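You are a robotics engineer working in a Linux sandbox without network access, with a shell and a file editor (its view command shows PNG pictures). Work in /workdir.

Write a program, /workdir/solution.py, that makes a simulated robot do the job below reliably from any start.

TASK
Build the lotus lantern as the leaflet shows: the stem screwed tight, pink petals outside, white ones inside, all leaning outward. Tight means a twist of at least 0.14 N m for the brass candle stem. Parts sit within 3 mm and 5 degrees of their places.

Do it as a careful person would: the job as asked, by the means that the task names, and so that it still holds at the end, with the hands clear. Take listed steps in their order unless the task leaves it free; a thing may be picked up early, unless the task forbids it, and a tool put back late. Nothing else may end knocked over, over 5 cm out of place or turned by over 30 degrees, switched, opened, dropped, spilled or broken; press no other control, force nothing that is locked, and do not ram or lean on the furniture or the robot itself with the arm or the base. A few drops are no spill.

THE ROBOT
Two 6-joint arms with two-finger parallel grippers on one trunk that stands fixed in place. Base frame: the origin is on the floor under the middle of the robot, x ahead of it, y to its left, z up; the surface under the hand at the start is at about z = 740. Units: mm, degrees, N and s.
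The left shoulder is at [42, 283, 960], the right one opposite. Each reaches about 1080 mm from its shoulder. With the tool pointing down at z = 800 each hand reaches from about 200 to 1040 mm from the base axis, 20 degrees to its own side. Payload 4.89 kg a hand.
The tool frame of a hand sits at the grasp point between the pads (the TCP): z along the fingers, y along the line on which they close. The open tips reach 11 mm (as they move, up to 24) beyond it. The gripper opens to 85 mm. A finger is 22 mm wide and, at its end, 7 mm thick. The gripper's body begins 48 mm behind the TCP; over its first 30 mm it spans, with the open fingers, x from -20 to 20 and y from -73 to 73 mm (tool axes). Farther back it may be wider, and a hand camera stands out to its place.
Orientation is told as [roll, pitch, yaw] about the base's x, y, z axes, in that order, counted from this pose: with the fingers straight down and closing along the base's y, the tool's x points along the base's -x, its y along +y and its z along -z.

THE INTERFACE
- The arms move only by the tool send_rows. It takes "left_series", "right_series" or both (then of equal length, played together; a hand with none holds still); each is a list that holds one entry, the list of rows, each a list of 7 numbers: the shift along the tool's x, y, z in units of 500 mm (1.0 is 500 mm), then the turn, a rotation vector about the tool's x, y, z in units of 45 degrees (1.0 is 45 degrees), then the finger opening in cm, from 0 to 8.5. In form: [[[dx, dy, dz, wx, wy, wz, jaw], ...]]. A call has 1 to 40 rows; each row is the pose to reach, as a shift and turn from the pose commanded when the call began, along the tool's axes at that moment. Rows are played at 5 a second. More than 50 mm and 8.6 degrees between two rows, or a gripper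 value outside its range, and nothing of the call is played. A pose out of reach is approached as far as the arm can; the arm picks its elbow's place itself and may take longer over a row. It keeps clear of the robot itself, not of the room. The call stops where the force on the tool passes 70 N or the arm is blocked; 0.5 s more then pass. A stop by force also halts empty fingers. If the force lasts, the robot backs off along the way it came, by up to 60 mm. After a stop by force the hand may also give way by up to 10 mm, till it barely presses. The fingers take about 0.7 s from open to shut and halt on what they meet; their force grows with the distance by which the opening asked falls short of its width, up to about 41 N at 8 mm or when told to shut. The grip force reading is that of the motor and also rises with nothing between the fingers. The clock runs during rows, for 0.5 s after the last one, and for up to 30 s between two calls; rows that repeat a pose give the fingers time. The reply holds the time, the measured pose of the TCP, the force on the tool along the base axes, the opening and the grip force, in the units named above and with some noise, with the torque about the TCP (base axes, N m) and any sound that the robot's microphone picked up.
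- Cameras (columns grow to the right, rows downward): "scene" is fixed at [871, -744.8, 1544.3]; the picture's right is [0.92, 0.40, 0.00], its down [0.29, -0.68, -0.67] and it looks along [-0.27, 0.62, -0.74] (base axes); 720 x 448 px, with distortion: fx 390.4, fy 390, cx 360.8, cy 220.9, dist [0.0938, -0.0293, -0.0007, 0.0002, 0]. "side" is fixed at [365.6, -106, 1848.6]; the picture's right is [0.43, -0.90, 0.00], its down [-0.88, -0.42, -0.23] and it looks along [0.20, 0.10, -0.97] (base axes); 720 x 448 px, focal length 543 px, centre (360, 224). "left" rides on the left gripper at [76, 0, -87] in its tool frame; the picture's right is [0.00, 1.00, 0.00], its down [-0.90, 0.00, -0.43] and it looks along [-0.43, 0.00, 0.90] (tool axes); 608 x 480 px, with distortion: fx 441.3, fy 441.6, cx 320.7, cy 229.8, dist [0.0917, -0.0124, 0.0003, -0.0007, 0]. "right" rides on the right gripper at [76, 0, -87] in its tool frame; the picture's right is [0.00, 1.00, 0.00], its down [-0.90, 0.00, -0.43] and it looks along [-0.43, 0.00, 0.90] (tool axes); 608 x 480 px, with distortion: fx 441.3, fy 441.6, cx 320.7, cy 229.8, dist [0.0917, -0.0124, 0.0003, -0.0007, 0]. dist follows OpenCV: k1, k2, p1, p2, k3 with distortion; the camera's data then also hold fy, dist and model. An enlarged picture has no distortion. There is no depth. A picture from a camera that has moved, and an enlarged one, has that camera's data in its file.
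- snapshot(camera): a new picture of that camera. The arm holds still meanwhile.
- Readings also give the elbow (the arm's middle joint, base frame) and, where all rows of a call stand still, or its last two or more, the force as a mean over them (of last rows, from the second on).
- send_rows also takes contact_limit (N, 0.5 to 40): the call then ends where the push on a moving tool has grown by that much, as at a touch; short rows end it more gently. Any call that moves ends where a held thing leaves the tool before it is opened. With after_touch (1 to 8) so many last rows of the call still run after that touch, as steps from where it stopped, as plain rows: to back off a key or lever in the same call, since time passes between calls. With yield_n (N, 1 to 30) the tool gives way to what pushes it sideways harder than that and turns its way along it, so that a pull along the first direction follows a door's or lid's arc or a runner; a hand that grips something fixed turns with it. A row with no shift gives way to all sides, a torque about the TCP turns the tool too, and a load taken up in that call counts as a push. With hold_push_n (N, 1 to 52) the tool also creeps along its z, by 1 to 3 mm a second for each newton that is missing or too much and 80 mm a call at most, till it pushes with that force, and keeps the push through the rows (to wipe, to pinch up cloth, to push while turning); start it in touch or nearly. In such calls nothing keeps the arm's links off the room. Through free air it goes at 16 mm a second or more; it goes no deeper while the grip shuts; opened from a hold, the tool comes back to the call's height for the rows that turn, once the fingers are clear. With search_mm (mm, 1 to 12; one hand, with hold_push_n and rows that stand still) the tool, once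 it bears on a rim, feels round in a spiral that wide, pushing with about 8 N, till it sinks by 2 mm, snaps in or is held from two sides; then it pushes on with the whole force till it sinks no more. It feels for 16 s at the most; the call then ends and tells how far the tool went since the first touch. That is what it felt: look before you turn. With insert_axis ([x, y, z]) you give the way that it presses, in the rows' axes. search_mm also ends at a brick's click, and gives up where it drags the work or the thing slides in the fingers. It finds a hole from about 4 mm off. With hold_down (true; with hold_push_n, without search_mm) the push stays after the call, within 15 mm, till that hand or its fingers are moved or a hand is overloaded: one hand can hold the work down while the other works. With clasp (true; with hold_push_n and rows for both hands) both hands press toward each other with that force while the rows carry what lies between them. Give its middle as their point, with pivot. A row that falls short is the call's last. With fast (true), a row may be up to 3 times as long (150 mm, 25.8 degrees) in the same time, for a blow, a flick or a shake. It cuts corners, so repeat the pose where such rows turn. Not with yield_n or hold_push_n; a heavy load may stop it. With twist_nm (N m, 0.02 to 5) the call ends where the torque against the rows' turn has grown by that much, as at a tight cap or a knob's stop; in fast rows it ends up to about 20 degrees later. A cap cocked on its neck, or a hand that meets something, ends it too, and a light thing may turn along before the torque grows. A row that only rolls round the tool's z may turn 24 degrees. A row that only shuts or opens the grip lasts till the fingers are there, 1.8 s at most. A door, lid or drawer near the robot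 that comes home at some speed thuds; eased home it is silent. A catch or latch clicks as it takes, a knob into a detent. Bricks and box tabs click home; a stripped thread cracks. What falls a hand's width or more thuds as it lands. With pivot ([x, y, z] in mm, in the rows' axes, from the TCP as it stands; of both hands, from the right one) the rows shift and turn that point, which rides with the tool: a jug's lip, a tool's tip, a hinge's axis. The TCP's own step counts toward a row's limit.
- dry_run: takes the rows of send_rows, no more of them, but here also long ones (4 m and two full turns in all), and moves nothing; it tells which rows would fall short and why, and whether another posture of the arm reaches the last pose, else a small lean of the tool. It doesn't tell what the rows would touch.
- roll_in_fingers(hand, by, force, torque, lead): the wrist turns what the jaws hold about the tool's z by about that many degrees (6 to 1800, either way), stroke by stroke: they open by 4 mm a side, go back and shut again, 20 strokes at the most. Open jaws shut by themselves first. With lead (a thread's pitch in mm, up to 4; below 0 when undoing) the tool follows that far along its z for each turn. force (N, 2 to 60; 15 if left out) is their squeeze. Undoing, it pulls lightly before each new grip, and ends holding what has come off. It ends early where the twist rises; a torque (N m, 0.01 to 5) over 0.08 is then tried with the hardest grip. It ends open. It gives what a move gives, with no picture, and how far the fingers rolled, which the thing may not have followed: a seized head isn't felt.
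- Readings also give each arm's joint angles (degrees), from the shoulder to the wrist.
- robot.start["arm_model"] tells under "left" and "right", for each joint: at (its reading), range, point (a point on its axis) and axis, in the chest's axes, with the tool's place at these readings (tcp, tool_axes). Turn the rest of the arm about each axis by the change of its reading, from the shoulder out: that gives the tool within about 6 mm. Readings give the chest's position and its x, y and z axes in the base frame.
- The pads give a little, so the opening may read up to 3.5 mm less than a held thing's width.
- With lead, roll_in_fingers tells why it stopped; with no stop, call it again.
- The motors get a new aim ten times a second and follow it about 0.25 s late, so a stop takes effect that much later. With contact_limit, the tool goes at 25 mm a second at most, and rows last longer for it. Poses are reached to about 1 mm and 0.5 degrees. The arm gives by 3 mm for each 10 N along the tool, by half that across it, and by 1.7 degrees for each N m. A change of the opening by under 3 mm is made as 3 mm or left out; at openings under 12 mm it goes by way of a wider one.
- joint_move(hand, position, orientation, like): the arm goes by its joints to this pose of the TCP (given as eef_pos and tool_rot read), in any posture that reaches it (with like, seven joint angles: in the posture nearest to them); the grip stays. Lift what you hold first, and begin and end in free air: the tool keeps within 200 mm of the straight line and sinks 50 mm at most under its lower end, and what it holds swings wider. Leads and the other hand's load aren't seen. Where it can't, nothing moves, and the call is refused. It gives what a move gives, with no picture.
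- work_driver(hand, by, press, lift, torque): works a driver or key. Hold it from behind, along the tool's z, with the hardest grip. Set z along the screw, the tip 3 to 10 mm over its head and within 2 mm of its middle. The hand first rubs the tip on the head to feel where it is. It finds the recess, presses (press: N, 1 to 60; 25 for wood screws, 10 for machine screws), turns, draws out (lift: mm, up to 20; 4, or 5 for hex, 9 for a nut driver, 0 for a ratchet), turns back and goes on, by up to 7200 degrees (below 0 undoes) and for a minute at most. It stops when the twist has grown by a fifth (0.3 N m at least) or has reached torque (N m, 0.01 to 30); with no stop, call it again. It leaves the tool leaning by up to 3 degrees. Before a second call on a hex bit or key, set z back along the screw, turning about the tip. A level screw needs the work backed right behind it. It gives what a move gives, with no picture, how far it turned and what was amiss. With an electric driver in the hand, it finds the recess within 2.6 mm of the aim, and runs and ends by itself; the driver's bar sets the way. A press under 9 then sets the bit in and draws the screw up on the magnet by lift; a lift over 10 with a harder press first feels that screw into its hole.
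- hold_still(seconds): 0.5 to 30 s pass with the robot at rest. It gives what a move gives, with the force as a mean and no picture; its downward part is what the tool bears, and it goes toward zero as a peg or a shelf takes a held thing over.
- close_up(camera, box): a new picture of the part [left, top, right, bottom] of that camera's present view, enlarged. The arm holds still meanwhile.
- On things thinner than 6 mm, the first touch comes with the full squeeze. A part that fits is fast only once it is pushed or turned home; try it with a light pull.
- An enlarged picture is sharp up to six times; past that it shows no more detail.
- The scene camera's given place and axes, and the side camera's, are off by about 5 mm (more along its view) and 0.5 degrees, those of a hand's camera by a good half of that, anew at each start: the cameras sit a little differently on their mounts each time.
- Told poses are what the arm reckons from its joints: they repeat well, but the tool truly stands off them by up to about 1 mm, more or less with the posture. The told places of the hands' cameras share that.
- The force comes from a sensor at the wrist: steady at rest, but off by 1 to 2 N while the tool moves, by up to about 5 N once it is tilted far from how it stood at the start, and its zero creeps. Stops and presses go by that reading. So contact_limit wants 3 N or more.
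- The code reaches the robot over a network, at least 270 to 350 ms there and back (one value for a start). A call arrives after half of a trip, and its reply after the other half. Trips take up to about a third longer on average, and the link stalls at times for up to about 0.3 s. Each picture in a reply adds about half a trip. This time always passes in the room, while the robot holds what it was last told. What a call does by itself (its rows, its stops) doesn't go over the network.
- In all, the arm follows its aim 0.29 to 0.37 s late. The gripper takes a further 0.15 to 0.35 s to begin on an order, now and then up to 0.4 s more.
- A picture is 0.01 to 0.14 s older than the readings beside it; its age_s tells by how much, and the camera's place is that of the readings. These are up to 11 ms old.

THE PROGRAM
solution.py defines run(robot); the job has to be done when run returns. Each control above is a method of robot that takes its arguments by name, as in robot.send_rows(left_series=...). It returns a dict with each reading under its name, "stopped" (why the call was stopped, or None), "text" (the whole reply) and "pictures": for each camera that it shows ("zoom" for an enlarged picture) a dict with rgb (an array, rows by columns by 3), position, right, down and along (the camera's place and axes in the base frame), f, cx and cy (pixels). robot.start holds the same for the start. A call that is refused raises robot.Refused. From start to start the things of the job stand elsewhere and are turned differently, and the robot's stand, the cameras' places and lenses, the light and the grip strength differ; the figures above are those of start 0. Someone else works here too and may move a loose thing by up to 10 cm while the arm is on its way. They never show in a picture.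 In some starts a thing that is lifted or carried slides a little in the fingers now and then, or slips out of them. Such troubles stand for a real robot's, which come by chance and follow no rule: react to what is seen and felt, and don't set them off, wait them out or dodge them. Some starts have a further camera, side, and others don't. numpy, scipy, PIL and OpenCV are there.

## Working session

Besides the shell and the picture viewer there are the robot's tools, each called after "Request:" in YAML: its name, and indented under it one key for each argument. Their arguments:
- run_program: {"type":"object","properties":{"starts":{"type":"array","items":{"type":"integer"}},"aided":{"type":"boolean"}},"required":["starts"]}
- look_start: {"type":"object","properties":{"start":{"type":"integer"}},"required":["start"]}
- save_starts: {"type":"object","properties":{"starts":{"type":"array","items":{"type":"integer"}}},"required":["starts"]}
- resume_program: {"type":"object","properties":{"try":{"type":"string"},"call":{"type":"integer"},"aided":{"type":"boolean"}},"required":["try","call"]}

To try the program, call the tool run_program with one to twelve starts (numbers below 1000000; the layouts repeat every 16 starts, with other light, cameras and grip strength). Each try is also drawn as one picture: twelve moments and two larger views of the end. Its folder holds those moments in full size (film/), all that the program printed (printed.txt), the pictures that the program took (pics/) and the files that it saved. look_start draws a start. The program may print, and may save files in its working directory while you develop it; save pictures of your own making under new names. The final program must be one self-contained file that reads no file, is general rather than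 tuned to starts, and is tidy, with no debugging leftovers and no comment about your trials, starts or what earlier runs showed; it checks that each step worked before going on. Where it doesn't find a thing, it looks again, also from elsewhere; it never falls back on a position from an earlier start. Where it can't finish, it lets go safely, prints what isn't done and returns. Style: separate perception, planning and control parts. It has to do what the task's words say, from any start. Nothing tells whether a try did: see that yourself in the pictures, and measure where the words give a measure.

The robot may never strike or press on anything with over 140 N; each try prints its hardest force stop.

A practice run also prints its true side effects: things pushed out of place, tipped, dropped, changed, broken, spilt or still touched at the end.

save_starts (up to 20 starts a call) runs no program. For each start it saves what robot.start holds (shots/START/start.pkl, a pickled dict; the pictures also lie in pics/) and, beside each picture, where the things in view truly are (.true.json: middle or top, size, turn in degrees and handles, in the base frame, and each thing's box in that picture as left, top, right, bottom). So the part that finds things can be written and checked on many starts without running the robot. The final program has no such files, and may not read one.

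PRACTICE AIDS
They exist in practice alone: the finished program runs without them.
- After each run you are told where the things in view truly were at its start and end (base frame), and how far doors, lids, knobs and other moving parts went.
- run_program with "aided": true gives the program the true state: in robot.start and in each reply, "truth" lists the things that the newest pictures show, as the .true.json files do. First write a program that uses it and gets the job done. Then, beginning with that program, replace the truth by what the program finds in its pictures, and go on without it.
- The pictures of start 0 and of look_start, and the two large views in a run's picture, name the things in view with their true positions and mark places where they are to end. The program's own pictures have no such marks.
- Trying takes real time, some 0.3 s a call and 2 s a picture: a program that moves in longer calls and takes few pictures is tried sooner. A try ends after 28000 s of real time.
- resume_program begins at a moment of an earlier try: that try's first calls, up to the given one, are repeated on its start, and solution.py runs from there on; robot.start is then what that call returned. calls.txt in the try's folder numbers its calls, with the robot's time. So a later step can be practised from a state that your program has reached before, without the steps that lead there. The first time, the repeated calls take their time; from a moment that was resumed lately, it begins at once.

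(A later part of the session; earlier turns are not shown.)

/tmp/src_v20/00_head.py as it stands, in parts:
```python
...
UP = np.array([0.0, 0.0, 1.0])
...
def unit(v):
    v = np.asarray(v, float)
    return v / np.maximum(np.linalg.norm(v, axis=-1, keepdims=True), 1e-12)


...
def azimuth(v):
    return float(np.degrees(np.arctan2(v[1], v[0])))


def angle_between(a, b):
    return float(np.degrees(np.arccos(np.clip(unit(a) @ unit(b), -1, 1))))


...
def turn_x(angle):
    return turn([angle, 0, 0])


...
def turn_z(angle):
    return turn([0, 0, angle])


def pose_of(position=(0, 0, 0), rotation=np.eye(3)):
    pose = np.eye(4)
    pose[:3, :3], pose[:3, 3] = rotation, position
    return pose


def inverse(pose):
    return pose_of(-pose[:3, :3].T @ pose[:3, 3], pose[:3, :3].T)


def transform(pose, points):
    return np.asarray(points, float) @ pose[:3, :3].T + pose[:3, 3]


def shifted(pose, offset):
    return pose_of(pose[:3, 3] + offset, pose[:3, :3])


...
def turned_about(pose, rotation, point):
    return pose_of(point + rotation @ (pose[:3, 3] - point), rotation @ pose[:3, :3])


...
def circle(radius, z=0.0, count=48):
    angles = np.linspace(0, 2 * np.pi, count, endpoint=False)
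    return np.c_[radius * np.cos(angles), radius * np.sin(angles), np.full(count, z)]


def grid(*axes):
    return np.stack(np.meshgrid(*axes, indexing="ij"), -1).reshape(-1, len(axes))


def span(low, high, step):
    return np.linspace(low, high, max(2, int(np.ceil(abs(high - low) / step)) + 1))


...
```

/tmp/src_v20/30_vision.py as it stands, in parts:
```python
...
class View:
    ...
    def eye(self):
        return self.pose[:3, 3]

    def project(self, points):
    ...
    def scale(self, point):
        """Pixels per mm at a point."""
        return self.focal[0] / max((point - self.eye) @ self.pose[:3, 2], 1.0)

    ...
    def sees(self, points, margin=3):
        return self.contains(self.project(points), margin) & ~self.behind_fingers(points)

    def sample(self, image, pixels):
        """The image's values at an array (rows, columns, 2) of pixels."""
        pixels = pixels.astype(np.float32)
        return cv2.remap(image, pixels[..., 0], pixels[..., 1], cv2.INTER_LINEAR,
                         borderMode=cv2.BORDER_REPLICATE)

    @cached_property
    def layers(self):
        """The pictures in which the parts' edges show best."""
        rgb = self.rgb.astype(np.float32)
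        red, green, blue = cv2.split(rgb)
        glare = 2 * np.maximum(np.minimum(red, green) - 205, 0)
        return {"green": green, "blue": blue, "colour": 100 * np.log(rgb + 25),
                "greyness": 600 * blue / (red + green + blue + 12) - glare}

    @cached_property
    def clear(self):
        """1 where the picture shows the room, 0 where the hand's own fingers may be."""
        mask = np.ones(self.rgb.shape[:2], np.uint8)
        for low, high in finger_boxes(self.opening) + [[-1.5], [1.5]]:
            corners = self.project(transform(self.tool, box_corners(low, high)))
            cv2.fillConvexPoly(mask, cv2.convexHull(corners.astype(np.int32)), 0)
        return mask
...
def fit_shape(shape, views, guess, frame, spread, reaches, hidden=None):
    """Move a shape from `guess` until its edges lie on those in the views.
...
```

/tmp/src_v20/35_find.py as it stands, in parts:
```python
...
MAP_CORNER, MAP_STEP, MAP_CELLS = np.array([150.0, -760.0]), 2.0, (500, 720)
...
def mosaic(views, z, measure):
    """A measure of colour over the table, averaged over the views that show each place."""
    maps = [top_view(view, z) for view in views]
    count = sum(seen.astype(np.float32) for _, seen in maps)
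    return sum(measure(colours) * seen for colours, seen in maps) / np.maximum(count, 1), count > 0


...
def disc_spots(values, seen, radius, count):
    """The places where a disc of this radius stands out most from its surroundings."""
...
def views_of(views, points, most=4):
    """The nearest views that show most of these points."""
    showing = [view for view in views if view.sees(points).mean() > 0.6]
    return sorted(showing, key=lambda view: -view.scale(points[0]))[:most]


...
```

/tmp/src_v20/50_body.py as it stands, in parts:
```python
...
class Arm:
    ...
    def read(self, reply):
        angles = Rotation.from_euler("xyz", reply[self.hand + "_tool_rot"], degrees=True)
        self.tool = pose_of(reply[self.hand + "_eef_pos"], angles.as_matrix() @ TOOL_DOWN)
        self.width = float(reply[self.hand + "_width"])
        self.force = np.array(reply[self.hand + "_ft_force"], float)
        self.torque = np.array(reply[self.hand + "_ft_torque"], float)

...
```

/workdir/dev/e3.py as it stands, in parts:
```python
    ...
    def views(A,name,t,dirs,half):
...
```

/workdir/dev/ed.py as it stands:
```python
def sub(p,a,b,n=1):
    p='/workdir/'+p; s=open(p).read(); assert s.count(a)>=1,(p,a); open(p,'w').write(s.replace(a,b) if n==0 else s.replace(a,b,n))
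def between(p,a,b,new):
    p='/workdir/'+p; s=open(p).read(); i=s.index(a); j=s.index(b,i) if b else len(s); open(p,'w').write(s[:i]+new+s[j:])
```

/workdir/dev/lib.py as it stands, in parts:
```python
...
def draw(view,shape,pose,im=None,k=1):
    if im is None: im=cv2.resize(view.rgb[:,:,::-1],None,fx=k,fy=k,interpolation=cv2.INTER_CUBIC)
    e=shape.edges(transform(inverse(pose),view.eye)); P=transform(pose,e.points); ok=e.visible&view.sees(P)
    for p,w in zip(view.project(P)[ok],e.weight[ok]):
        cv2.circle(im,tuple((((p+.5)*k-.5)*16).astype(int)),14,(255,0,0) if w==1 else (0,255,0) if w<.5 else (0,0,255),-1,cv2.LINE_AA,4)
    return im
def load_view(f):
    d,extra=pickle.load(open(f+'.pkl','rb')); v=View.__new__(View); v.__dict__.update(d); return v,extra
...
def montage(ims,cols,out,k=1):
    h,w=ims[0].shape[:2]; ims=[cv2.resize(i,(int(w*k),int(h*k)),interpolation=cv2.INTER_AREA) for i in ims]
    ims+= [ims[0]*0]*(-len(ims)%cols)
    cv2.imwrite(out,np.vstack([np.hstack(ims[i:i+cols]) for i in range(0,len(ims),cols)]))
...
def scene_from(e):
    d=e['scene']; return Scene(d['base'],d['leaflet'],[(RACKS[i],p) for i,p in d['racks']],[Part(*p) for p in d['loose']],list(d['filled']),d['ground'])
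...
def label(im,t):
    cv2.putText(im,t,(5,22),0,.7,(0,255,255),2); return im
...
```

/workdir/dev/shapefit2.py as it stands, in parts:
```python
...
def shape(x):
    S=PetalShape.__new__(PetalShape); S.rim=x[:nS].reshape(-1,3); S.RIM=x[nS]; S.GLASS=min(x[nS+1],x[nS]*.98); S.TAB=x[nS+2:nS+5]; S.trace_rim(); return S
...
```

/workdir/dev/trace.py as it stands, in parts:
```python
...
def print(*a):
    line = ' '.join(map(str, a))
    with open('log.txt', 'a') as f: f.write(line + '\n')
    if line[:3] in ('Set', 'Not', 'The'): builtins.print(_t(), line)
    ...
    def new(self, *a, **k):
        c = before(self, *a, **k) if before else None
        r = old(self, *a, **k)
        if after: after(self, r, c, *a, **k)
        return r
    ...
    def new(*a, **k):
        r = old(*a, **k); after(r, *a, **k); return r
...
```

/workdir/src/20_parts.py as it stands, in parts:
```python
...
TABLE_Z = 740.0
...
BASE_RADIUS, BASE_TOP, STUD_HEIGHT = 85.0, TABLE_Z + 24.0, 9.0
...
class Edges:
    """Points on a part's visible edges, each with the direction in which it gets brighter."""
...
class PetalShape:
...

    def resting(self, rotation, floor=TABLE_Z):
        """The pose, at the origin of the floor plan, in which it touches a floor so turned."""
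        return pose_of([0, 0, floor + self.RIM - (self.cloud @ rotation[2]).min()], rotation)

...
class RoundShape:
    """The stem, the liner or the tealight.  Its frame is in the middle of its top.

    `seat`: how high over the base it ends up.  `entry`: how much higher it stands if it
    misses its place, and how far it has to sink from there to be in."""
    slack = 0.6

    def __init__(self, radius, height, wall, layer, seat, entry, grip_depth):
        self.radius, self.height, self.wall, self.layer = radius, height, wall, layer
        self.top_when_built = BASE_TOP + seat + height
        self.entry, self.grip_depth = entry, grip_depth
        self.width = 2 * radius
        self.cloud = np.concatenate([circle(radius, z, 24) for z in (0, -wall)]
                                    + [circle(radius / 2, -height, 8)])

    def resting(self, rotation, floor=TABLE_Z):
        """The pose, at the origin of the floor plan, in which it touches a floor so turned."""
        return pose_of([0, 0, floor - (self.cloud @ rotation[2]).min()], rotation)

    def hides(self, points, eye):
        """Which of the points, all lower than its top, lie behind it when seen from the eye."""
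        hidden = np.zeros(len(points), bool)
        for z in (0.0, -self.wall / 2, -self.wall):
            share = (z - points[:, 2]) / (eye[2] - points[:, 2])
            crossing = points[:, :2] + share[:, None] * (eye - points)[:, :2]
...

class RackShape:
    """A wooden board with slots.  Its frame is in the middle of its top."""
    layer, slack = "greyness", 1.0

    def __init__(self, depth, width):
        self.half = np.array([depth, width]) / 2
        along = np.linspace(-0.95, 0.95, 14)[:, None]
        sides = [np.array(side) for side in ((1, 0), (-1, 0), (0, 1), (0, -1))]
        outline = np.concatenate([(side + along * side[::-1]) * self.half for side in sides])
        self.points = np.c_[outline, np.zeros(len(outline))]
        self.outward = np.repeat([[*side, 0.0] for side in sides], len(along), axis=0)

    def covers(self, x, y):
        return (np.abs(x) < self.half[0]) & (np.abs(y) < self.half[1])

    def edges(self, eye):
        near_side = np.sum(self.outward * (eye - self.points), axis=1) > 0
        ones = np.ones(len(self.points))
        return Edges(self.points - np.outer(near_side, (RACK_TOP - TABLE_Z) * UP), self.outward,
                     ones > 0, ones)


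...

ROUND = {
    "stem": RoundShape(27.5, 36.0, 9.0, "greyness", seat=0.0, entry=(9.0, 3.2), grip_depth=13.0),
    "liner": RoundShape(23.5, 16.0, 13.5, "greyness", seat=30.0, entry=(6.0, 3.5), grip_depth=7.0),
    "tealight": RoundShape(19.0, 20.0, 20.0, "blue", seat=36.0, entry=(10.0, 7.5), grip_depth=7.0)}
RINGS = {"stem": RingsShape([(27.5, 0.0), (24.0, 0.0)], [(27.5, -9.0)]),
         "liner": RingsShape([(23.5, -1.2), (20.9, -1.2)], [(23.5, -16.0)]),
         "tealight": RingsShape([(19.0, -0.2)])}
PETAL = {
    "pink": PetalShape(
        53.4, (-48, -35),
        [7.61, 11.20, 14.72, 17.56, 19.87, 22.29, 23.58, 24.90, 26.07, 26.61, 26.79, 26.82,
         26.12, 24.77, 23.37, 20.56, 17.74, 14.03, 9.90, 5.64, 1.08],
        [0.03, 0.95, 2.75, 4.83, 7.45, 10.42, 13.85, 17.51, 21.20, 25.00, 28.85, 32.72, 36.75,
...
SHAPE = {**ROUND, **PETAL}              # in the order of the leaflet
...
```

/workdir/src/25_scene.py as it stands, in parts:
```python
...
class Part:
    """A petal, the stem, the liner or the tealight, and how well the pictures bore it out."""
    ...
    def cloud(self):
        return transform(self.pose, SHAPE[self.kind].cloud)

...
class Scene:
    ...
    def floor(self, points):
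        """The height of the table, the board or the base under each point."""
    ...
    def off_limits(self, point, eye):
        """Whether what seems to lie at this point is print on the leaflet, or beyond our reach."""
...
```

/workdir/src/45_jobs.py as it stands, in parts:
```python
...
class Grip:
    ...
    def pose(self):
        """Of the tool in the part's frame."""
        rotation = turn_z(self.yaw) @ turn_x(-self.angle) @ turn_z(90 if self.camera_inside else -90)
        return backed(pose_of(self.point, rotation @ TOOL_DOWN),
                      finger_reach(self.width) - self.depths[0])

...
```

```bash
cd /workdir; for s in 0 3 22; do echo == $s; grep -v "^POSE" runs/021_start$s/log.txt | grep -v around | cut -c1-230; done; cat > /tmp/a.py <<'E'
exec(open('/workdir/dev/lib.py').read())
ims=[]
for s in (0,3,22):
    L=[l.split() for l in open('/workdir/runs/021_start%d/log.txt'%s) if l.startswith('around')]
    for k,(_,kind,n) in enumerate(L):
        v,e=load_view('/workdir/runs/021_start%d/v%03d'%(s,int(n)))
        ims.append(label(cv2.resize(v.rgb[:,64:-64,::-1],(200,200),interpolation=cv2.INTER_AREA),'%d %s'%(s,n)))
montage(ims,8,'/tmp/m.png',1)
E
OMP_NUM_THREADS=1 python3 /tmp/a.py
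```

```text
== 0
  44 SURVEY v12 base [703.1 -14.4] -24.4 leaflet True racks 2 s0.82 l0.80 t0.98 p0.65 p0.64 p0.59 p0.58 p0.57 p0.53 w0.70 w0.67 w0.66 w0.66 w0.64 w0.62
pre stem 13
  63   reach [ 0.3 -0.4  0.3] tips 20.6
  65   grasp right 55.0 39.6
  76   touch [ 9.8  0.  -8.5] [-0.4  2.8 -0.1]
  80   laid [447.1 -74.6 767.8]
laid stem [447.1 -74.6 767.8] [ 1. -0.  0.] {'name': 'brass candle stem', 'centre': [419.0, -58.0, 760.0], 'size': [55.0, 55.0, 36.0], 'yaw': 112.0, 'tilt': 62, 'foot_top_z': [725.0, 795.0]}
pre liner 19
 123   touch [-0.6  0.3 -3.2] [-1.8 -0.1 -0.6]
 124   reach [-0.3 -0.2  1.8] tips -0.7
 126   grasp left 46.8 15.9
 128   !! stopped in row 5 (left hand): the held thing left the tool; the commanded pose is now the measured one []
Setback Setback('the liner left the left hand')
pre tealight 20
 142   touch [ 0.  -0.4 -3.6] [ 1.  -1.9 -1.1]
 143   reach [-0.6 -0.6  1.5] tips -0.1
 144   grasp right 37.8 15.3
 156   touch [10.2 -0.2 -8.4] [ 0.2  2.9 -0.8]
 160   laid [ 447.1 -148.5  759.7]
laid tealight [ 447.1 -148.5  759.7] [1. 0. 0.] {'name': 'tall tealight', 'centre': [438.0, -151.0, 759.0], 'size': [38.0, 38.0, 20.0], 'yaw': -90.0, 'tilt': 90, 'foot_top_z': [739.0, 779.0]}
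stage 0 survey to 35
pre stem 36
 219   reach [ 0.2 -0.2  0.1] tips 15.1
 221   grasp right 55.0 40.5
 231   touch [10.5  0.6 -9.3] [ 0.   3.7 -1.2]
 236   laid [447.1 -74.6 753.7]
laid stem [447.1 -74.6 753.7] [ 0.5  0.  -0.9] {'name': 'brass candle stem', 'centre': [445.0, -73.0, 758.0], 'size': [55.0, 55.0, 36.0], 'yaw': 91.0, 'tilt': 180, 'foot_top_z': [740.0, 776.0]}
== 3
  46 SURVEY v12 base [647.1 -65.2] -30.1 leaflet True racks 2 s0.78 l0.85 t0.97 p0.68 p0.67 p0.61 p0.61 p0.58 p0.56 w0.79 w0.67 w0.66 w0.65 w0.62 w0.57
pre stem 13
  64   reach [-0.3 -0.7 -0.5] tips 21.3
  67   grasp right 54.7 36.8
  82   touch [ 9.7  1.3 -8.4] [ 1.6 -0.9 -0.4]
  86   laid [471.8  48.5 767.8]
laid stem [471.8  48.5 767.8] [-0. -1.  0.] {'name': 'brass candle stem', 'centre': [466.0, 70.0, 760.0], 'size': [55.0, 55.0, 36.0], 'yaw': -164.0, 'tilt': 62, 'foot_top_z': [717.0, 803.0]}
pre liner 19
 132   touch [ 0.2 -0.4 -4.7] [ 0.8 -0.6 -0.2]
 133   reach [0.1 0.3 0.2] tips 0.4
 135   grasp right 46.8 13.7
 146   touch [ 10.8   0.1 -10. ] [0.3 0.1 2.3]
 151   laid [792.9  73.1 765.5]
laid liner [792.9  73.1 765.5] [-1.   0.   0.2] {'name': 'amber glass liner', 'centre': [819.0, 76.0, 748.0], 'size': [47.0, 47.0, 16.0], 'yaw': -134.0, 'tilt': 0, 'foot_top_z': [740.0, 756.0]}
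skip the right hand has no clear way
skip the right hand has no clear way
pre tealight 23
 182   touch [-1.2 -0.  -2.9] [0.4 3.5 5. ]
 184   reach [0.  0.4 1.2] tips -0.3
 185   grasp left 38.1 14.0
 196   touch [ 9.6  0.2 -7.9] [ 2.  -4.  -3.9]
 201   laid [792.9 146.9 762.2]
laid tealight [792.9 146.9 762.2] [ 0.  -1.   0.2] {'name': 'tall tealight', 'centre': [792.0, 153.0, 759.0], 'size': [38.0, 38.0, 20.0], 'yaw': -1.0, 'tilt': 90, 'foot_top_z': [733.0, 785.0]}
stage 0 survey to 38
pre stem 39
 265   reach [ 0.1  0.3 -0.6] tips 15.7
 267   grasp left 55.3 36.2
 279   touch [ 9.1 -0.1 -8.3] [0.2 3.8 4.2]
 284   laid [471.8  48.5 753.7]
laid stem [471.8  48.5 753.7] [ 0.5  0.  -0.9] {'name': 'brass candle stem', 'centre': [470.0, 47.0, 758.0], 'size': [55.0, 55.0, 36.0], 'yaw': -120.0, 'tilt': 180, 'foot_top_z': [740.0, 776.0]}
Setback IndexError('list index out of range')
pre tealight 45
 327   reach [ 0.1 -0.2 -0.6] tips 8.4
 329   grasp left 37.6 14.0
 344   touch [ 8.8  0.1 -9.1] [0.9 3.8 6.8]
 348   laid [792.9 146.9 740.7]
laid tealight [792.9 146.9 740.7] [ 0.  0. -1.] {'name': 'tall tealight', 'centre': [793.0, 147.0, 750.0], 'size': [38.0, 38.0, 20.0], 'yaw': -117.0, 'tilt': 180, 'foot_top_z': [740.0, 760.0]}
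stage 1 survey to 60
== 22
  45 SURVEY v12 base [ 556.6 -104.1] -20.8 leaflet True racks 2 s0.75 l0.90 t0.98 p0.66 p0.64 p0.61 p0.61 p0.58 p0.52 w0.64 w0.62 w0.59 w0.59 w0.56 w0.47
pre stem 13
  63   reach [ 0.2 -0.3 -0.7] tips 20.8
  65   grasp right 54.7 22.7
  67   !! stopped in row 5 (right hand): the held thing left the tool; the commanded pose is now the measured one []
Setback Setback('the stem left the right hand')
pre liner 14
  85   touch [-0.4 -0.5 -3.3] [-0.7 -1.   0.2]
  86   reach [ 0.1 -0.2  1.4] tips -0.4
  87   grasp right 46.8 10.9
  99   touch [ 8.6 -0.  -8.5] [-1.4 -2.  -2. ]
 104   laid [372.9  -0.8 763.9]
laid liner [372.9  -0.8 763.9] [ 1. -0.  0.] {'name': 'amber glass liner', 'centre': [365.0, -4.0, 764.0], 'size': [47.0, 47.0, 16.0], 'yaw': 84.0, 'tilt': 87, 'foot_top_z': [732.0, 796.0]}
pre tealight 20
 148   touch [-0.3  0.2 -3.1] [-0.9 -1.6 -1. ]
 149   reach [0.1 0.4 1.1] tips -0.2
 151   grasp right 38.2 8.2
 164   touch [ 8.  -0.3 -8.9] [-0.8 -1.2 -1.8]
 168   laid [422.4  48.5 759.7]
laid tealight [422.4  48.5 759.7] [1. 0. 0.] {'name': 'tall tealight', 'centre': [415.0, 47.0, 759.0], 'size': [38.0, 38.0, 20.0], 'yaw': -90.0, 'tilt': 90, 'foot_top_z': [733.0, 785.0]}
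stage 0 survey to 35
```

View /tmp/m.png

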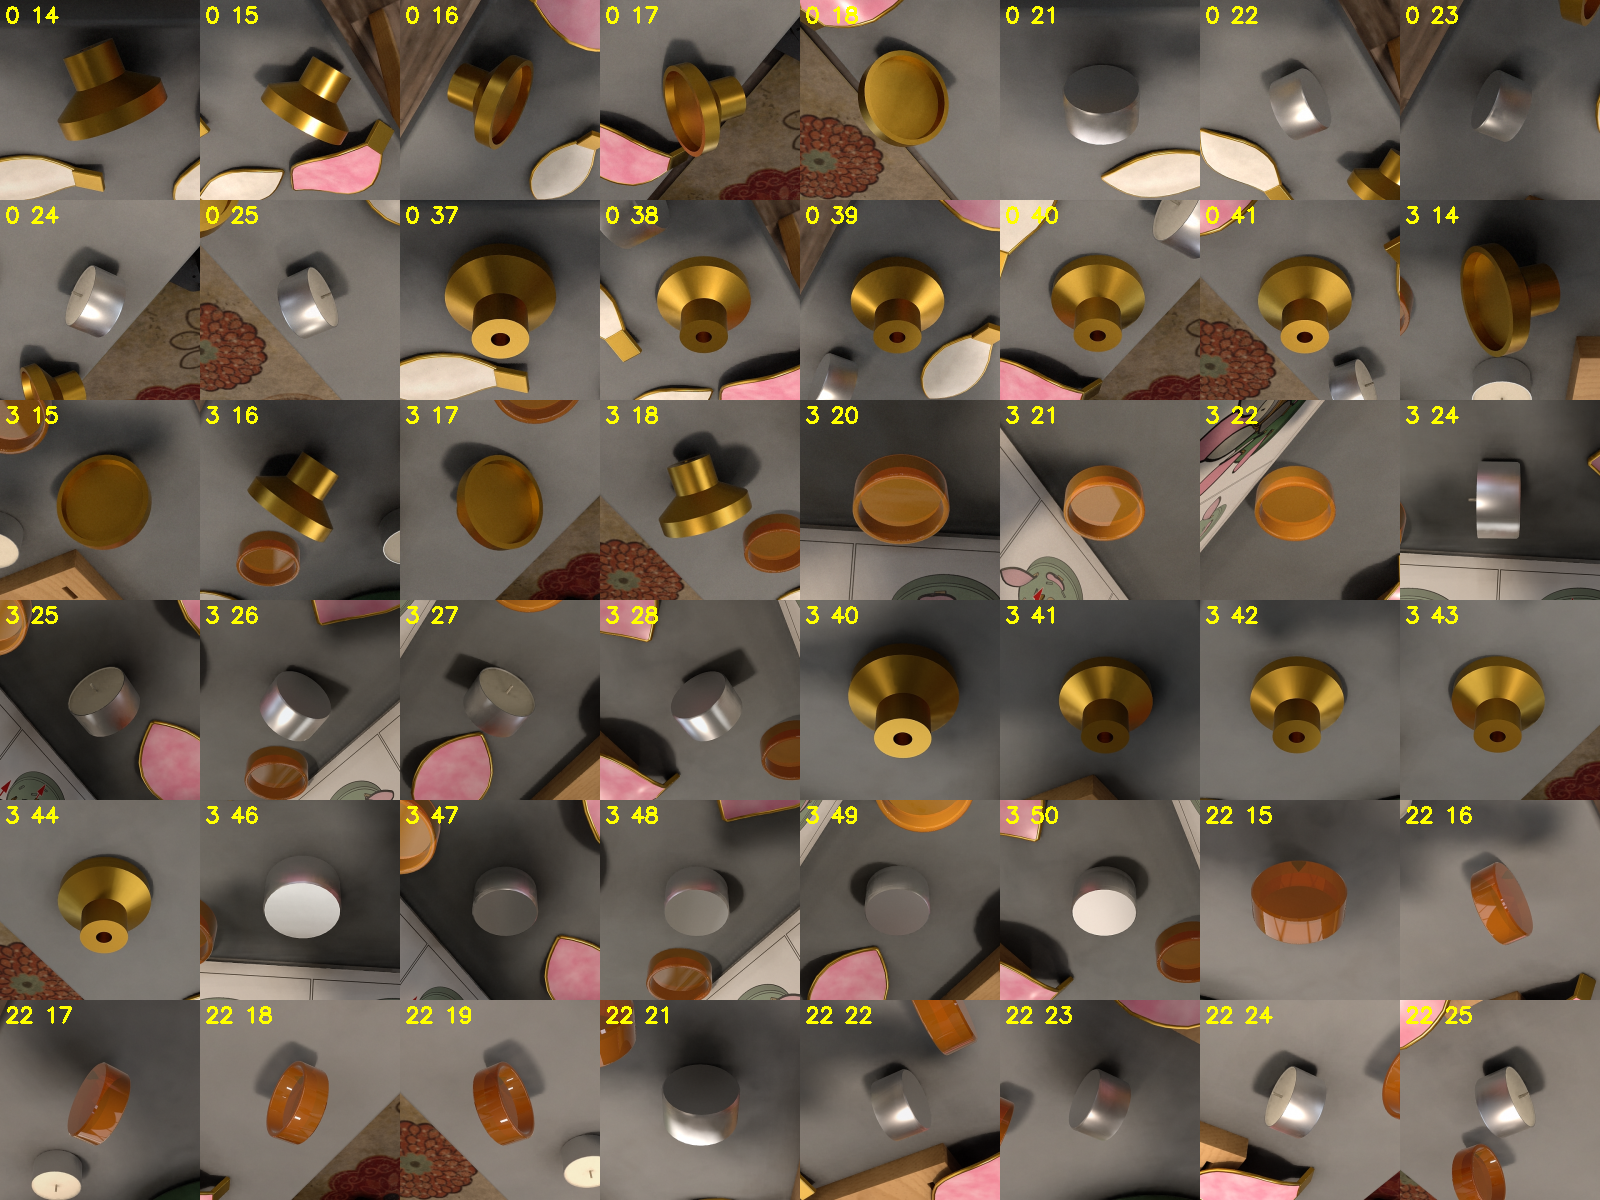

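```bash
cd /workdir; cat > /tmp/e.py <<'E'
exec(open('/workdir/dev/ed.py').read())
between('src/20_parts.py','''    `seat`: how high over''','''    def resting(self, rotation, floor=TABLE_Z):
        """The pose, at the origin of the floor plan, in which it touches a floor so turned."""
        return pose_of([0, 0, floor - (self''','''    `seat`: how high over the base it ends up.  `entry`: how much higher it stands if it
    misses its place, and how far it has to sink from there to be in."""
    slack = 0.6

    def __init__(self, radius, foot, height, wall, layer, seat, entry, grip_depth):
        self.radius, self.height, self.wall, self.layer = radius, height, wall, layer
        self.top_when_built = BASE_TOP + seat + height
        self.entry, self.grip_depth = entry, grip_depth
        self.width = 2 * radius
        self.tilt_on_side = np.degrees(np.arctan2(height - wall, radius - foot))
        self.cloud = np.concatenate([circle(radius, z, 24) for z in (0, -wall / 2, -wall)]
                                    + [circle(foot, -height, 24)])

''')
between('src/20_parts.py','''ROUND = {''','''RINGS = {''','''ROUND = {
    "stem": RoundShape(27.5, 13.0, 36.0, 9.0, "greyness", 0.0, entry=(9.0, 3.2), grip_depth=13.0),
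    "liner": RoundShape(23.5, 23.5, 16.0, 13.5, "greyness", 30.0, entry=(6.0, 3.5), grip_depth=7.0),
    "tealight": RoundShape(19.0, 19.0, 20.0, 20.0, "blue", 36.0, entry=(10.0, 7.5), grip_depth=7.0)}
TURNED = {"stem": TurnedShape([(27.5, 0), (27.5, -9), (13, -19), (13, -36)], [(24, 0), (4, -36)]),
          "liner": TurnedShape([(23.5, -0.6), (23.5, -16)], [(20.9, -0.6)]),
          "tealight": TurnedShape([(19, 0), (19, -20)], wick=7)}
''')
sub('src/20_parts.py','''class RackShape:''','''class TurnedShape:
    """A round part from any side.  Its outer profile and its inner rings are (radius, height)."""
    layer, slack = "colour", 0.25

    def __init__(self, profile, inner=(), wick=0):
        self.radii, self.heights = np.array(profile, float)[::-1].T
        self.rings = np.concatenate([circle(*ring, int(4 + 1.4 * ring[0]))
                                     for ring in (*profile, *inner)])
        walls = [(r, z) for (r, high), (other, low) in zip(profile, profile[1:]) if r == other
                 for z in span(low, high, 2.5)[1:-1]]
        self.walls = np.array(walls + [(0.75, z) for z in np.arange(1.5, wick, 0.8)])

    def edges(self, eye):
        sides = np.outer([1, -1], unit(np.cross(UP, eye)))
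        walls = (self.walls[:, :1, None] * sides + self.walls[:, 1:, None] * UP).reshape(-1, 3)
        points = np.r_[self.rings, walls]
        along = np.r_[unit(np.cross(UP, self.rings)), np.tile(UP, (len(walls), 1))]
        sight = unit(eye - points)
        x, y, z = (points + np.arange(2, 60, 2.5)[:, None, None] * sight).T
        hidden = np.hypot(x, y) < np.interp(z, self.heights, self.radii, left=0, right=0) - 0.3
        return Edges(points, unit(np.cross(along, sight)), ~hidden.any(axis=1),
                     np.full(len(points), 0.9))


class RackShape:''')
sub('src/30_vision.py','''    @cached_property
    def clear(self):''','''    @cached_property
    def slopes(self):
        """How fast the colour changes: the products xx, xy and yy of its gradient."""
        image = cv2.GaussianBlur(self.layers["colour"], (0, 0), 1.0)
        x, y = (cv2.Sobel(image, -1, *order) / 8 for order in ((1, 0), (0, 1)))
        return np.dstack([np.mean(a * b, axis=2) for a, b in ((x, x), (x, y), (y, y))])

    @cached_property
    def clear(self):''')
E
python3 /tmp/e.py; cat > dev/t_tip.py <<'E'
exec(open('/workdir/dev/lib.py').read())
import time,re
def cases():
    for f in sorted(glob.glob('/workdir/runs/021_*/log.txt')):
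        d=os.path.dirname(f); cur=None; out=[]
        for l in open(f):
            if l.startswith('laid'): t=eval(l[l.index('{'):]); cur=dict(d=d,kind=l.split()[1],t=t,views=[],survey=None); out.append(cur)
            if l.startswith('POSE'): cur['pose']=np.array(eval(l[l.index('['):]))
            if l.startswith('around'): cur['views'].append(int(l.split()[2]))
            if l.startswith('stage'):
                n=int(l.split()[-1])
                for c in out:
                    if c['survey'] is None: c['survey']=list(range(n-9,n+1))
        yield from out
def shrink(v,k):
    v.rgb=cv2.resize(v.rgb,None,fx=k,fy=k,interpolation=cv2.INTER_AREA); v.focal=v.focal*k; v.centre=(v.centre+.5)*k-.5; v.size=np.array(v.rgb.shape[1::-1]); return v
def lv(d,n): return load_view(d+'/v%03d'%n)[0]
E
cat > /tmp/a.py <<'E'
exec(open('/workdir/dev/t_tip.py').read())
ims=[]
for c in cases():
    vs=[lv(c['d'],n) for n in c['views']]; sh=TURNED[c['kind']]; best=None
    for yaw in (0,-20,20,-40,40):
        g=turned_about(c['pose'],turn_z(yaw),np.array(c['t']['centre']))
        f=fit_shape(sh,vs,g,pose_of(np.array(c['t']['centre'])),[3,3,1,1,1,10],(4,3,2,1,0.6))
        if best is None or f.support>best.support: best=f
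    print(c['d'][-8:],c['kind'],c['t']['tilt'],'%.2f'%best.support,best.values,azimuth(best.pose[:3,2]))
    for v in vs[:2]: ims.append(draw(v,sh,best.pose)[:,64:-64])
montage(ims[:18],6,'/tmp/m.png',0.55)
E
OMP_NUM_THREADS=1 python3 /tmp/a.py
```

```text
1_start0 stem 62 0.78 [ 0.    0.07  0.21  0.3  -0.17  4.64  0.  ] 24.5250711539052
1_start0 tealight 90 0.70 [ 0.73 -0.58  0.17 -0.21 -0.44 -1.07  0.  ] -0.8441904936310768
1_start0 stem 180 0.81 [ 0.21 -0.32  0.16  0.05 -0.07 11.67  0.  ] 40.88053714766759
_start22 liner 87 0.67 [ 0.46 -0.34 -0.45 -0.04 -0.06 -0.29  0.  ] -0.34695721657926093
_start22 tealight 90 0.70 [ 0.24 -0.11  0.04  0.21 -0.42 -0.77  0.  ] -0.7126791070071848
1_start3 stem 62 0.87 [ 0.18  0.05  0.22  0.22  0.1  10.94  0.  ] -99.24063472247342
1_start3 liner 0 0.77 [ 0.54  0.59  0.87 -0.57 -0.56 -2.73  0.  ] 133.5095597903235
1_start3 tealight 90 0.70 [-0.12 -0.71  0.3  -0.94  0.53 18.41  0.  ] -91.58150520881529
1_start3 stem 180 0.87 [-0.22 -0.09  0.46  0.05 -0.01 16.74  0.  ] 89.71939457153775
1_start3 tealight 180 0.67 [-0.1  -0.15  0.33  0.35  2.11  6.81  0.  ] 173.9204512323733
```

View /tmp/m.png

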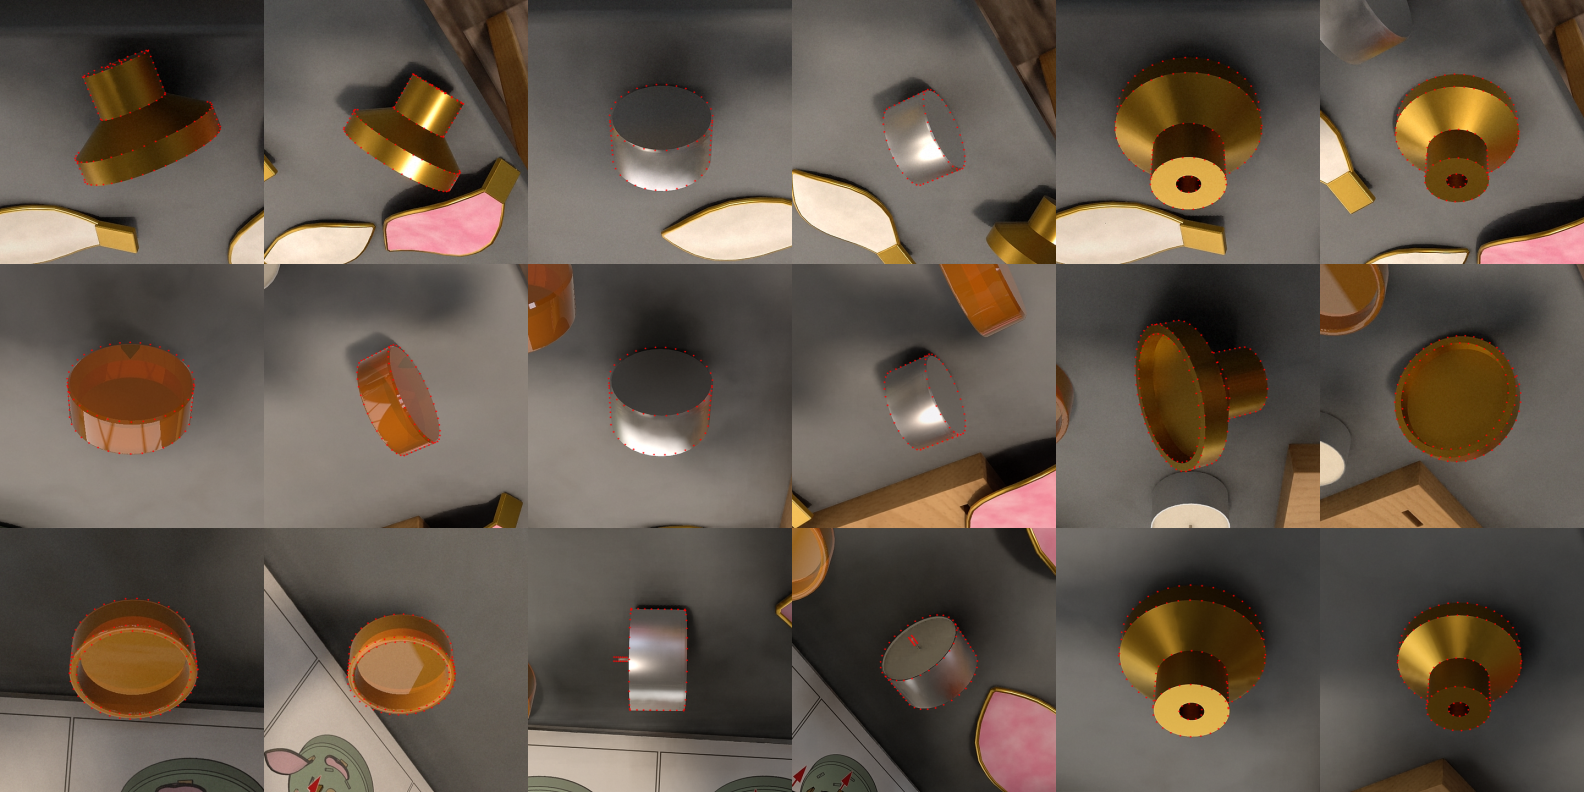

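```bash
cd /workdir; cat > /tmp/new.py <<'E'
def sharpness(views, shape, pose, shifts):
    """How well a shape's edges show, from 0 to 1, at each of these shifts from a pose."""
    total, count = np.zeros(len(shifts)), 0
    for view in views:
        edges = shape.edges(transform(inverse(pose), view.eye))
        points = transform(pose, edges.points)
        usable = edges.visible & view.sees(points)
        if not usable.any():
            continue
        pixels = view.project(points[usable])
        x, y = unit(view.project(transform(pose, edges.points + 0.1 * edges.brighter)[usable])
                    - pixels).T
        moves = view.project(pose[:3, 3] + shifts) - view.project(pose[:3, 3])
        xx, xy, yy = np.moveaxis(view.sample(view.slopes, pixels + moves[:, None]), 2, 0)
        across = xx * x * x + 2 * xy * x * y + yy * y * y
        total += np.sum((2 * across - xx - yy) / (xx + yy + FAINT ** 2), axis=1)
        count += len(pixels)
    return total / max(count, 1)

FAINT=1.5
def fit_turned(kind, views, spot, floor):
    """A round part near a spot, however it lies."""
    shape, outline = ROUND[kind], TURNED[kind]
    step = 1.6 / views[0].scale(spot)
    shifts = grid(span(-14, 14, step), span(-14, 14, step), [0])
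    guesses = []
    for rotation in [np.eye(3), turn_x(180)] + [turn_z(yaw) @ turn_x(shape.tilt_on_side)
                                                for yaw in range(0, 360, 12)]:
        pose = shape.resting(rotation, floor)
        pose = shifted(pose, (spot - transform(pose, shape.cloud).mean(axis=0)) * [1, 1, 0])
        scores = sharpness(views, outline, pose, shifts)
        guesses.append((scores.max(), shifted(pose, shifts[scores.argmax()])))
    found = []
    for _, guess in sorted(guesses, key=lambda guess: -guess[0])[:6]:
        frame = pose_of(transform(guess, shape.cloud).mean(axis=0))
        pose = fit_shape(outline, views, guess, frame, (2, 2, 1, 3, 3, 6), (3, 2, 1, 0.6)).pose
        found.append(Part(kind, pose, sharpness(views, outline, pose, np.zeros((1, 3)))[0]))
    return sorted(found, key=lambda part: -part.support)

def roughness(colours):
    image = np.log(colours + 0.2)
    steps = np.hypot(cv2.Sobel(image, -1, 1, 0), cv2.Sobel(image, -1, 0, 1)).mean(axis=2)
    return steps / (steps + 0.3)

def odd_spots(views, scene, count):
    values, seen = mosaic(views, TABLE_Z + 18, roughness)
    ground = np.zeros(seen.shape, np.uint8)
    def cells(points): return cv2.convexHull(((points[:, :2] - MAP_CORNER) / MAP_STEP)[:, ::-1].astype(np.int32))
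    cv2.fillConvexPoly(ground, cells((scene.ground + circle(60)[:, :2]).reshape(-1, 2)), 1)
    for part in scene.built + scene.loose:
        cv2.fillConvexPoly(ground, cells((part.cloud[::3, None] + circle(9, count=8)).reshape(-1, 3)), 0)
    return disc_spots(values * ground, seen, 22, count), values*ground
E
cat > /tmp/a.py <<'E'
exec(open('/workdir/dev/t_tip.py').read()); exec(open('/tmp/new.py').read())
def ctr(p): return ctr_of2(p)
def ctr_of2(p): return p.pose[:3,3]-p.pose[:3,2]*SHAPE[p.kind].height/2
def show(r,c): return ' | '.join('%.2f d%.0f a%.0f'%(p.support,np.linalg.norm(ctr(p)-c['t']['centre']),angle_between(p.pose[:3,2],c['pose'][:3,2])) for p in r)
ims=[]
for c in cases():
    t0=time.time()
    C=np.array(c['t']['centre']); 
    vs=[lv(c['d'],n) for n in c['views']]
    vs=[shrink(v,1.9/v.scale(C)) for v in vs]
    print(c['d'][-8:],c['kind'],c['t']['tilt'])
    for sel in ([0,1,2],[0,3,4],[1,3,4]):
        if max(sel)<len(vs): print('   close',show(fit_turned(c['kind'],[vs[i] for i in sel],C+[5,-4,0],TABLE_Z),c))
    if c['survey']:
        vs=[lv(c['d'],n) for n in c['survey']]; sc=scene_from(load_view(c['d']+'/v%03d'%c['survey'][0])[1])
        sc.loose=[p for p in sc.loose if p.kind in PETAL]
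        spots,val=odd_spots(vs,sc,16); ims.append(cv2.cvtColor((val*255).astype(np.uint8),cv2.COLOR_GRAY2BGR))
        for k,s in enumerate(spots):
            s=np.r_[s,TABLE_Z+18]; near=views_of(vs,s+circle(25))
            cv2.circle(ims[-1],tuple(((s[:2]-MAP_CORNER)/MAP_STEP)[::-1].astype(int)),11,(0,255,0),1)
            if near and not sc.off_limits(s,near[0].eye):
                r=fit_turned(c['kind'],near,s,sc.floor(s)[0])
                d=np.linalg.norm(s[:2]-C[:2])
                if d<25 or r[0].support>0.25: print('   spot',k,'%.0f'%d,len(near),show(r[:4],c))
    print('   %.1fs'%(time.time()-t0))
montage(ims[::2][:4],2,'/tmp/m.png',0.9)
E
OMP_NUM_THREADS=1 python3 /tmp/a.py
```

```text
1_start0 stem 62
   close 0.82 d0 a22 | 0.82 d0 a22 | 0.25 d12 a76 | 0.24 d9 a117 | 0.22 d9 a124 | 0.20 d6 a95
   close 0.85 d0 a21 | 0.85 d0 a22 | 0.33 d2 a8 | 0.32 d4 a37 | 0.25 d6 a46 | 0.24 d10 a123
   close 0.83 d0 a22 | 0.83 d0 a22 | 0.34 d2 a7 | 0.31 d4 a39 | 0.31 d7 a67 | 0.30 d13 a77
   spot 1 101 3 0.38 d96 a122 | 0.32 d89 a86 | 0.31 d90 a78 | 0.30 d89 a96
   spot 7 424 4 0.51 d418 a126 | 0.51 d418 a126 | 0.49 d416 a120 | 0.49 d418 a123
   spot 8 22 4 0.77 d1 a22 | 0.69 d1 a18 | 0.46 d2 a9 | 0.42 d3 a34
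   spot 10 500 3 0.28 d515 a5 | 0.28 d511 a5 | 0.25 d509 a14 | 0.25 d513 a13
   spot 11 79 4 0.32 d92 a117 | 0.26 d87 a86 | 0.26 d87 a78 | 0.26 d88 a96
   spot 13 469 4 0.30 d447 a6 | 0.26 d448 a5 | 0.24 d450 a12 | 0.18 d451 a110
   8.1s
1_start0 tealight 90
   close 0.29 d10 a89 | 0.22 d12 a91 | 0.22 d12 a91 | 0.22 d12 a91 | 0.22 d12 a91 | 0.22 d12 a91
   close 0.32 d9 a88 | 0.21 d10 a88 | 0.21 d10 a88 | 0.21 d10 a88 | 0.21 d10 a88 | 0.21 d10 a88
   close 0.31 d11 a88 | 0.26 d11 a90 | 0.26 d11 a90 | 0.26 d11 a90 | 0.26 d11 a90 | 0.26 d11 a90
   spot 1 8 3 0.56 d10 a87 | 0.47 d13 a87 | 0.47 d13 a87 | 0.47 d13 a87
   spot 6 471 2 0.29 d460 a87 | 0.29 d460 a87 | 0.29 d460 a87 | 0.29 d460 a87
   spot 7 461 4 0.64 d451 a85 | 0.43 d451 a94 | 0.43 d451 a94 | 0.43 d451 a94
   spot 8 79 4 0.36 d92 a92 | 0.34 d92 a88 | 0.34 d92 a88 | 0.34 d92 a88
   spot 10 582 3 0.26 d599 a94 | 0.26 d599 a94 | 0.26 d599 a94 | 0.26 d599 a94
   spot 11 17 4 0.42 d11 a90 | 0.21 d13 a89 | 0.21 d13 a89 | 0.21 d13 a89
   spot 15 307 2 0.29 d315 a87 | 0.29 d315 a87 | 0.29 d315 a87 | 0.29 d315 a87
   5.6s
1_start0 stem 180
   close 0.91 d0 a0 | 0.23 d8 a118 | 0.21 d12 a119 | 0.20 d3 a118 | 0.20 d4 a118 | 0.18 d5 a117
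   close 0.90 d1 a0 | 0.23 d3 a118 | 0.19 d4 a119 | 0.18 d5 a117 | 0.16 d2 a117 | 0.15 d7 a117
   close 0.90 d1 a0 | 0.24 d3 a118 | 0.22 d3 a117 | 0.20 d4 a117 | 0.17 d6 a119 | 0.15 d7 a118
   2.0s
_start22 liner 87
   close 0.82 d1 a1 | 0.82 d1 a1 | 0.78 d1 a178 | 0.77 d1 a178 | 0.36 d1 a13 | 0.36 d1 a13
   close 0.83 d1 a178 | 0.82 d1 a178 | 0.82 d1 a2 | 0.82 d1 a1 | 0.46 d16 a98 | 0.41 d16 a86
   close 0.83 d1 a179 | 0.83 d1 a178 | 0.80 d1 a2 | 0.80 d1 a1 | 0.28 d16 a93 | 0.26 d16 a84
   spot 0 81 4 0.50 d75 a95 | 0.49 d76 a83 | 0.25 d72 a78 | 0.24 d70 a116
   spot 1 9 3 0.56 d1 a177 | 0.56 d1 a177 | 0.52 d1 a3 | 0.41 d2 a4
   spot 2 288 1 0.45 d299 a4 | 0.40 d300 a174 | 0.33 d298 a19 | 0.32 d299 a30
   spot 5 16 3 0.57 d1 a177 | 0.54 d1 a3 | 0.37 d2 a6 | 0.34 d2 a174
   spot 6 459 2 0.50 d472 a177 | 0.48 d475 a2 | 0.45 d474 a177 | 0.41 d471 a3
   spot 7 430 3 0.49 d444 a175 | 0.45 d444 a6 | 0.42 d444 a172 | 0.42 d444 a5
   spot 8 239 1 0.71 d251 a13 | 0.47 d252 a8 | 0.42 d251 a172 | 0.36 d240 a78
   spot 10 89 1 0.47 d87 a17 | 0.46 d87 a8 | 0.38 d81 a8 | 0.37 d81 a172
   spot 11 405 1 0.45 d393 a4 | 0.41 d393 a7 | 0.41 d393 a176 | 0.40 d394 a174
   spot 12 414 2 0.46 d429 a172 | 0.42 d429 a175 | 0.40 d428 a4 | 0.36 d431 a7
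   spot 13 301 1 0.47 d294 a7 | 0.45 d293 a173 | 0.39 d293 a175 | 0.38 d298 a7
   spot 14 171 2 0.44 d174 a92 | 0.41 d175 a86 | 0.34 d161 a8 | 0.32 d161 a172
   spot 15 201 3 0.42 d184 a95 | 0.37 d184 a86 | 0.34 d191 a116 | 0.31 d189 a18
   4.8s
_start22 tealight 90
   close 0.26 d9 a90 | 0.18 d9 a91 | 0.18 d9 a91 | 0.18 d9 a91 | 0.18 d9 a91 | 0.18 d9 a91
   close 0.36 d12 a93 | 0.22 d11 a87 | 0.22 d11 a87 | 0.22 d11 a87 | 0.22 d11 a87 | 0.22 d11 a87
   close 0.26 d10 a89 | 0.20 d10 a91 | 0.20 d10 a91 | 0.20 d10 a91 | 0.20 d10 a91 | 0.20 d10 a91
   spot 0 10 4 0.58 d12 a91 | 0.46 d13 a84 | 0.46 d13 a84 | 0.46 d13 a84
   spot 1 74 3 0.48 d67 a92 | 0.47 d70 a88 | 0.47 d70 a88 | 0.47 d70 a88
   spot 5 57 3 0.47 d67 a93 | 0.41 d66 a90 | 0.41 d66 a90 | 0.41 d66 a90
   spot 6 392 2 0.32 d409 a88 | 0.26 d404 a91 | 0.26 d404 a91 | 0.26 d404 a91
   spot 7 369 3 0.28 d379 a88 | 0.28 d379 a88 | 0.28 d379 a88 | 0.28 d379 a88
   spot 8 216 1 0.25 d209 a90 | 0.25 d209 a90 | 0.25 d209 a90 | 0.25 d209 a90
   spot 10 127 1 0.41 d133 a89 | 0.41 d133 a89 | 0.41 d133 a89 | 0.41 d133 a89
   spot 12 361 2 0.39 d375 a89 | 0.39 d375 a89 | 0.39 d375 a89 | 0.39 d375 a89
   spot 14 217 2 0.41 d222 a94 | 0.41 d222 a94 | 0.41 d222 a94 | 0.41 d222 a94
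   spot 15 240 3 0.47 d228 a91 | 0.41 d232 a86 | 0.41 d232 a86 | 0.41 d232 a86
   4.4s
1_start3 stem 62
   close 0.82 d0 a8 | 0.81 d0 a8 | 0.39 d3 a20 | 0.34 d4 a10 | 0.31 d6 a31 | 0.28 d7 a41
   close 0.83 d0 a8 | 0.56 d1 a3 | 0.38 d2 a20 | 0.33 d4 a10 | 0.23 d4 a31 | 0.23 d6 a20
   close 0.82 d0 a8 | 0.82 d0 a8 | 0.53 d2 a16 | 0.50 d4 a10 | 0.43 d6 a19 | 0.43 d5 a30
   spot 1 341 4 0.32 d337 a120 | 0.31 d333 a124 | 0.28 d337 a17 | 0.28 d338 a112
   spot 2 345 3 0.25 d358 a72 | 0.25 d351 a81 | 0.23 d351 a90 | 0.19 d364 a62
   spot 7 22 4 0.47 d6 a10 | 0.40 d5 a107 | 0.35 d6 a60 | 0.34 d8 a115
   spot 8 15 3 0.44 d4 a107 | 0.43 d3 a59 | 0.42 d6 a111 | 0.41 d5 a117
   spot 14 319 4 0.31 d332 a125 | 0.29 d334 a17 | 0.28 d332 a121 | 0.27 d336 a11
   6.8s
1_start3 liner 0
   close 0.94 d1 a179 | 0.90 d1 a1 | 0.27 d15 a89 | 0.25 d16 a91 | 0.25 d17 a89 | 0.24 d17 a89
   spot 1 83 4 0.35 d76 a176 | 0.34 d75 a6 | 0.33 d87 a89 | 0.25 d84 a91
   spot 2 447 3 0.43 d455 a88 | 0.42 d465 a90 | 0.41 d455 a90 | 0.36 d458 a90
   spot 5 488 2 0.51 d478 a90 | 0.46 d477 a90 | 0.40 d477 a90 | 0.37 d489 a91
   spot 7 333 4 0.53 d348 a179 | 0.45 d348 a2 | 0.29 d327 a91 | 0.28 d336 a89
   spot 8 347 3 0.45 d348 a178 | 0.38 d349 a3 | 0.38 d362 a93 | 0.32 d340 a92
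   spot 10 516 2 0.47 d519 a91 | 0.47 d520 a89 | 0.45 d528 a92 | 0.38 d528 a88
   spot 13 181 4 0.28 d171 a92 | 0.25 d177 a94 | 0.23 d196 a93 | 0.21 d200 a89
   spot 14 90 4 0.30 d75 a178 | 0.29 d78 a2 | 0.29 d88 a91 | 0.23 d88 a92
   spot 15 370 3 0.38 d367 a93 | 0.35 d364 a93 | 0.29 d372 a90 | 0.27 d371 a89
   4.4s
1_start3 tealight 90
   close 0.33 d10 a87 | 0.23 d10 a89 | 0.23 d10 a89 | 0.23 d10 a89 | 0.23 d10 a89 | 0.23 d10 a89
   close 0.27 d10 a88 | 0.20 d11 a91 | 0.20 d11 a91 | 0.20 d11 a91 | 0.20 d11 a91 | 0.20 d11 a91
   close 0.29 d9 a91 | 0.21 d9 a88 | 0.21 d9 a88 | 0.21 d9 a88 | 0.21 d9 a88 | 0.21 d9 a88
   spot 1 5 4 0.46 d8 a84 | 0.46 d8 a84 | 0.46 d8 a84 | 0.46 d8 a84
   spot 2 373 3 0.29 d378 a88 | 0.29 d378 a88 | 0.29 d378 a88 | 0.29 d378 a88
   spot 7 319 4 0.40 d329 a94 | 0.36 d330 a92 | 0.36 d330 a92 | 0.36 d330 a92
   spot 8 327 3 0.41 d329 a94 | 0.41 d329 a94 | 0.41 d329 a94 | 0.41 d329 a94
   spot 14 18 4 0.46 d8 a85 | 0.46 d8 a85 | 0.46 d8 a85 | 0.46 d8 a85
   5.1s
1_start3 stem 180
   close 0.93 d0 a0 | 0.19 d7 a118 | 0.18 d4 a119 | 0.17 d2 a118 | 0.16 d10 a119 | 0.15 d11 a119
   close 0.89 d0 a0 | 0.19 d9 a118 | 0.18 d4 a118 | 0.18 d4 a117 | 0.18 d3 a117 | 0.16 d4 a115
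   close 0.91 d1 a0 | 0.24 d4 a118 | 0.23 d9 a119 | 0.22 d2 a118 | 0.20 d3 a119 | 0.18 d7 a117
   spot 4 366 3 0.25 d381 a117 | 0.25 d379 a117 | 0.22 d376 a118 | 0.19 d375 a120
   spot 5 9 3 0.84 d1 a0 | 0.60 d2 a122 | 0.59 d2 a120 | 0.58 d2 a119
   spot 10 220 2 0.45 d206 a116 | 0.44 d218 a116 | 0.40 d203 a118 | 0.36 d229 a116
   spot 11 178 1 0.31 d193 a119 | 0.31 d191 a117 | 0.30 d195 a180 | 0.29 d194 a120
   5.3s
1_start3 tealight 180
   close 0.83 d0 a3 | 0.66 d0 a177 | 0.66 d0 a177 | 0.66 d0 a177 | 0.66 d0 a177 | 0.66 d0 a177
   close 0.74 d0 a3 | 0.59 d0 a177 | 0.59 d0 a177 | 0.59 d0 a177 | 0.59 d0 a177 | 0.59 d0 a177
   close 0.80 d0 a1 | 0.65 d0 a179 | 0.65 d0 a179 | 0.65 d0 a179 | 0.65 d0 a179 | 0.65 d0 a179
   spot 3 542 2 0.27 d555 a178 | 0.27 d555 a178 | 0.27 d555 a178 | 0.27 d555 a178
   spot 4 382 3 0.31 d379 a175 | 0.31 d379 a175 | 0.31 d379 a175 | 0.31 d379 a175
   spot 5 343 3 0.48 d347 a2 | 0.41 d347 a178 | 0.41 d347 a178 | 0.41 d347 a178
   spot 11 196 1 0.27 d196 a179 | 0.27 d196 a179 | 0.27 d196 a179 | 0.27 d196 a179
   spot 14 160 3 0.29 d138 a178 | 0.29 d138 a178 | 0.29 d138 a178 | 0.29 d138 a178
   3.9s
```

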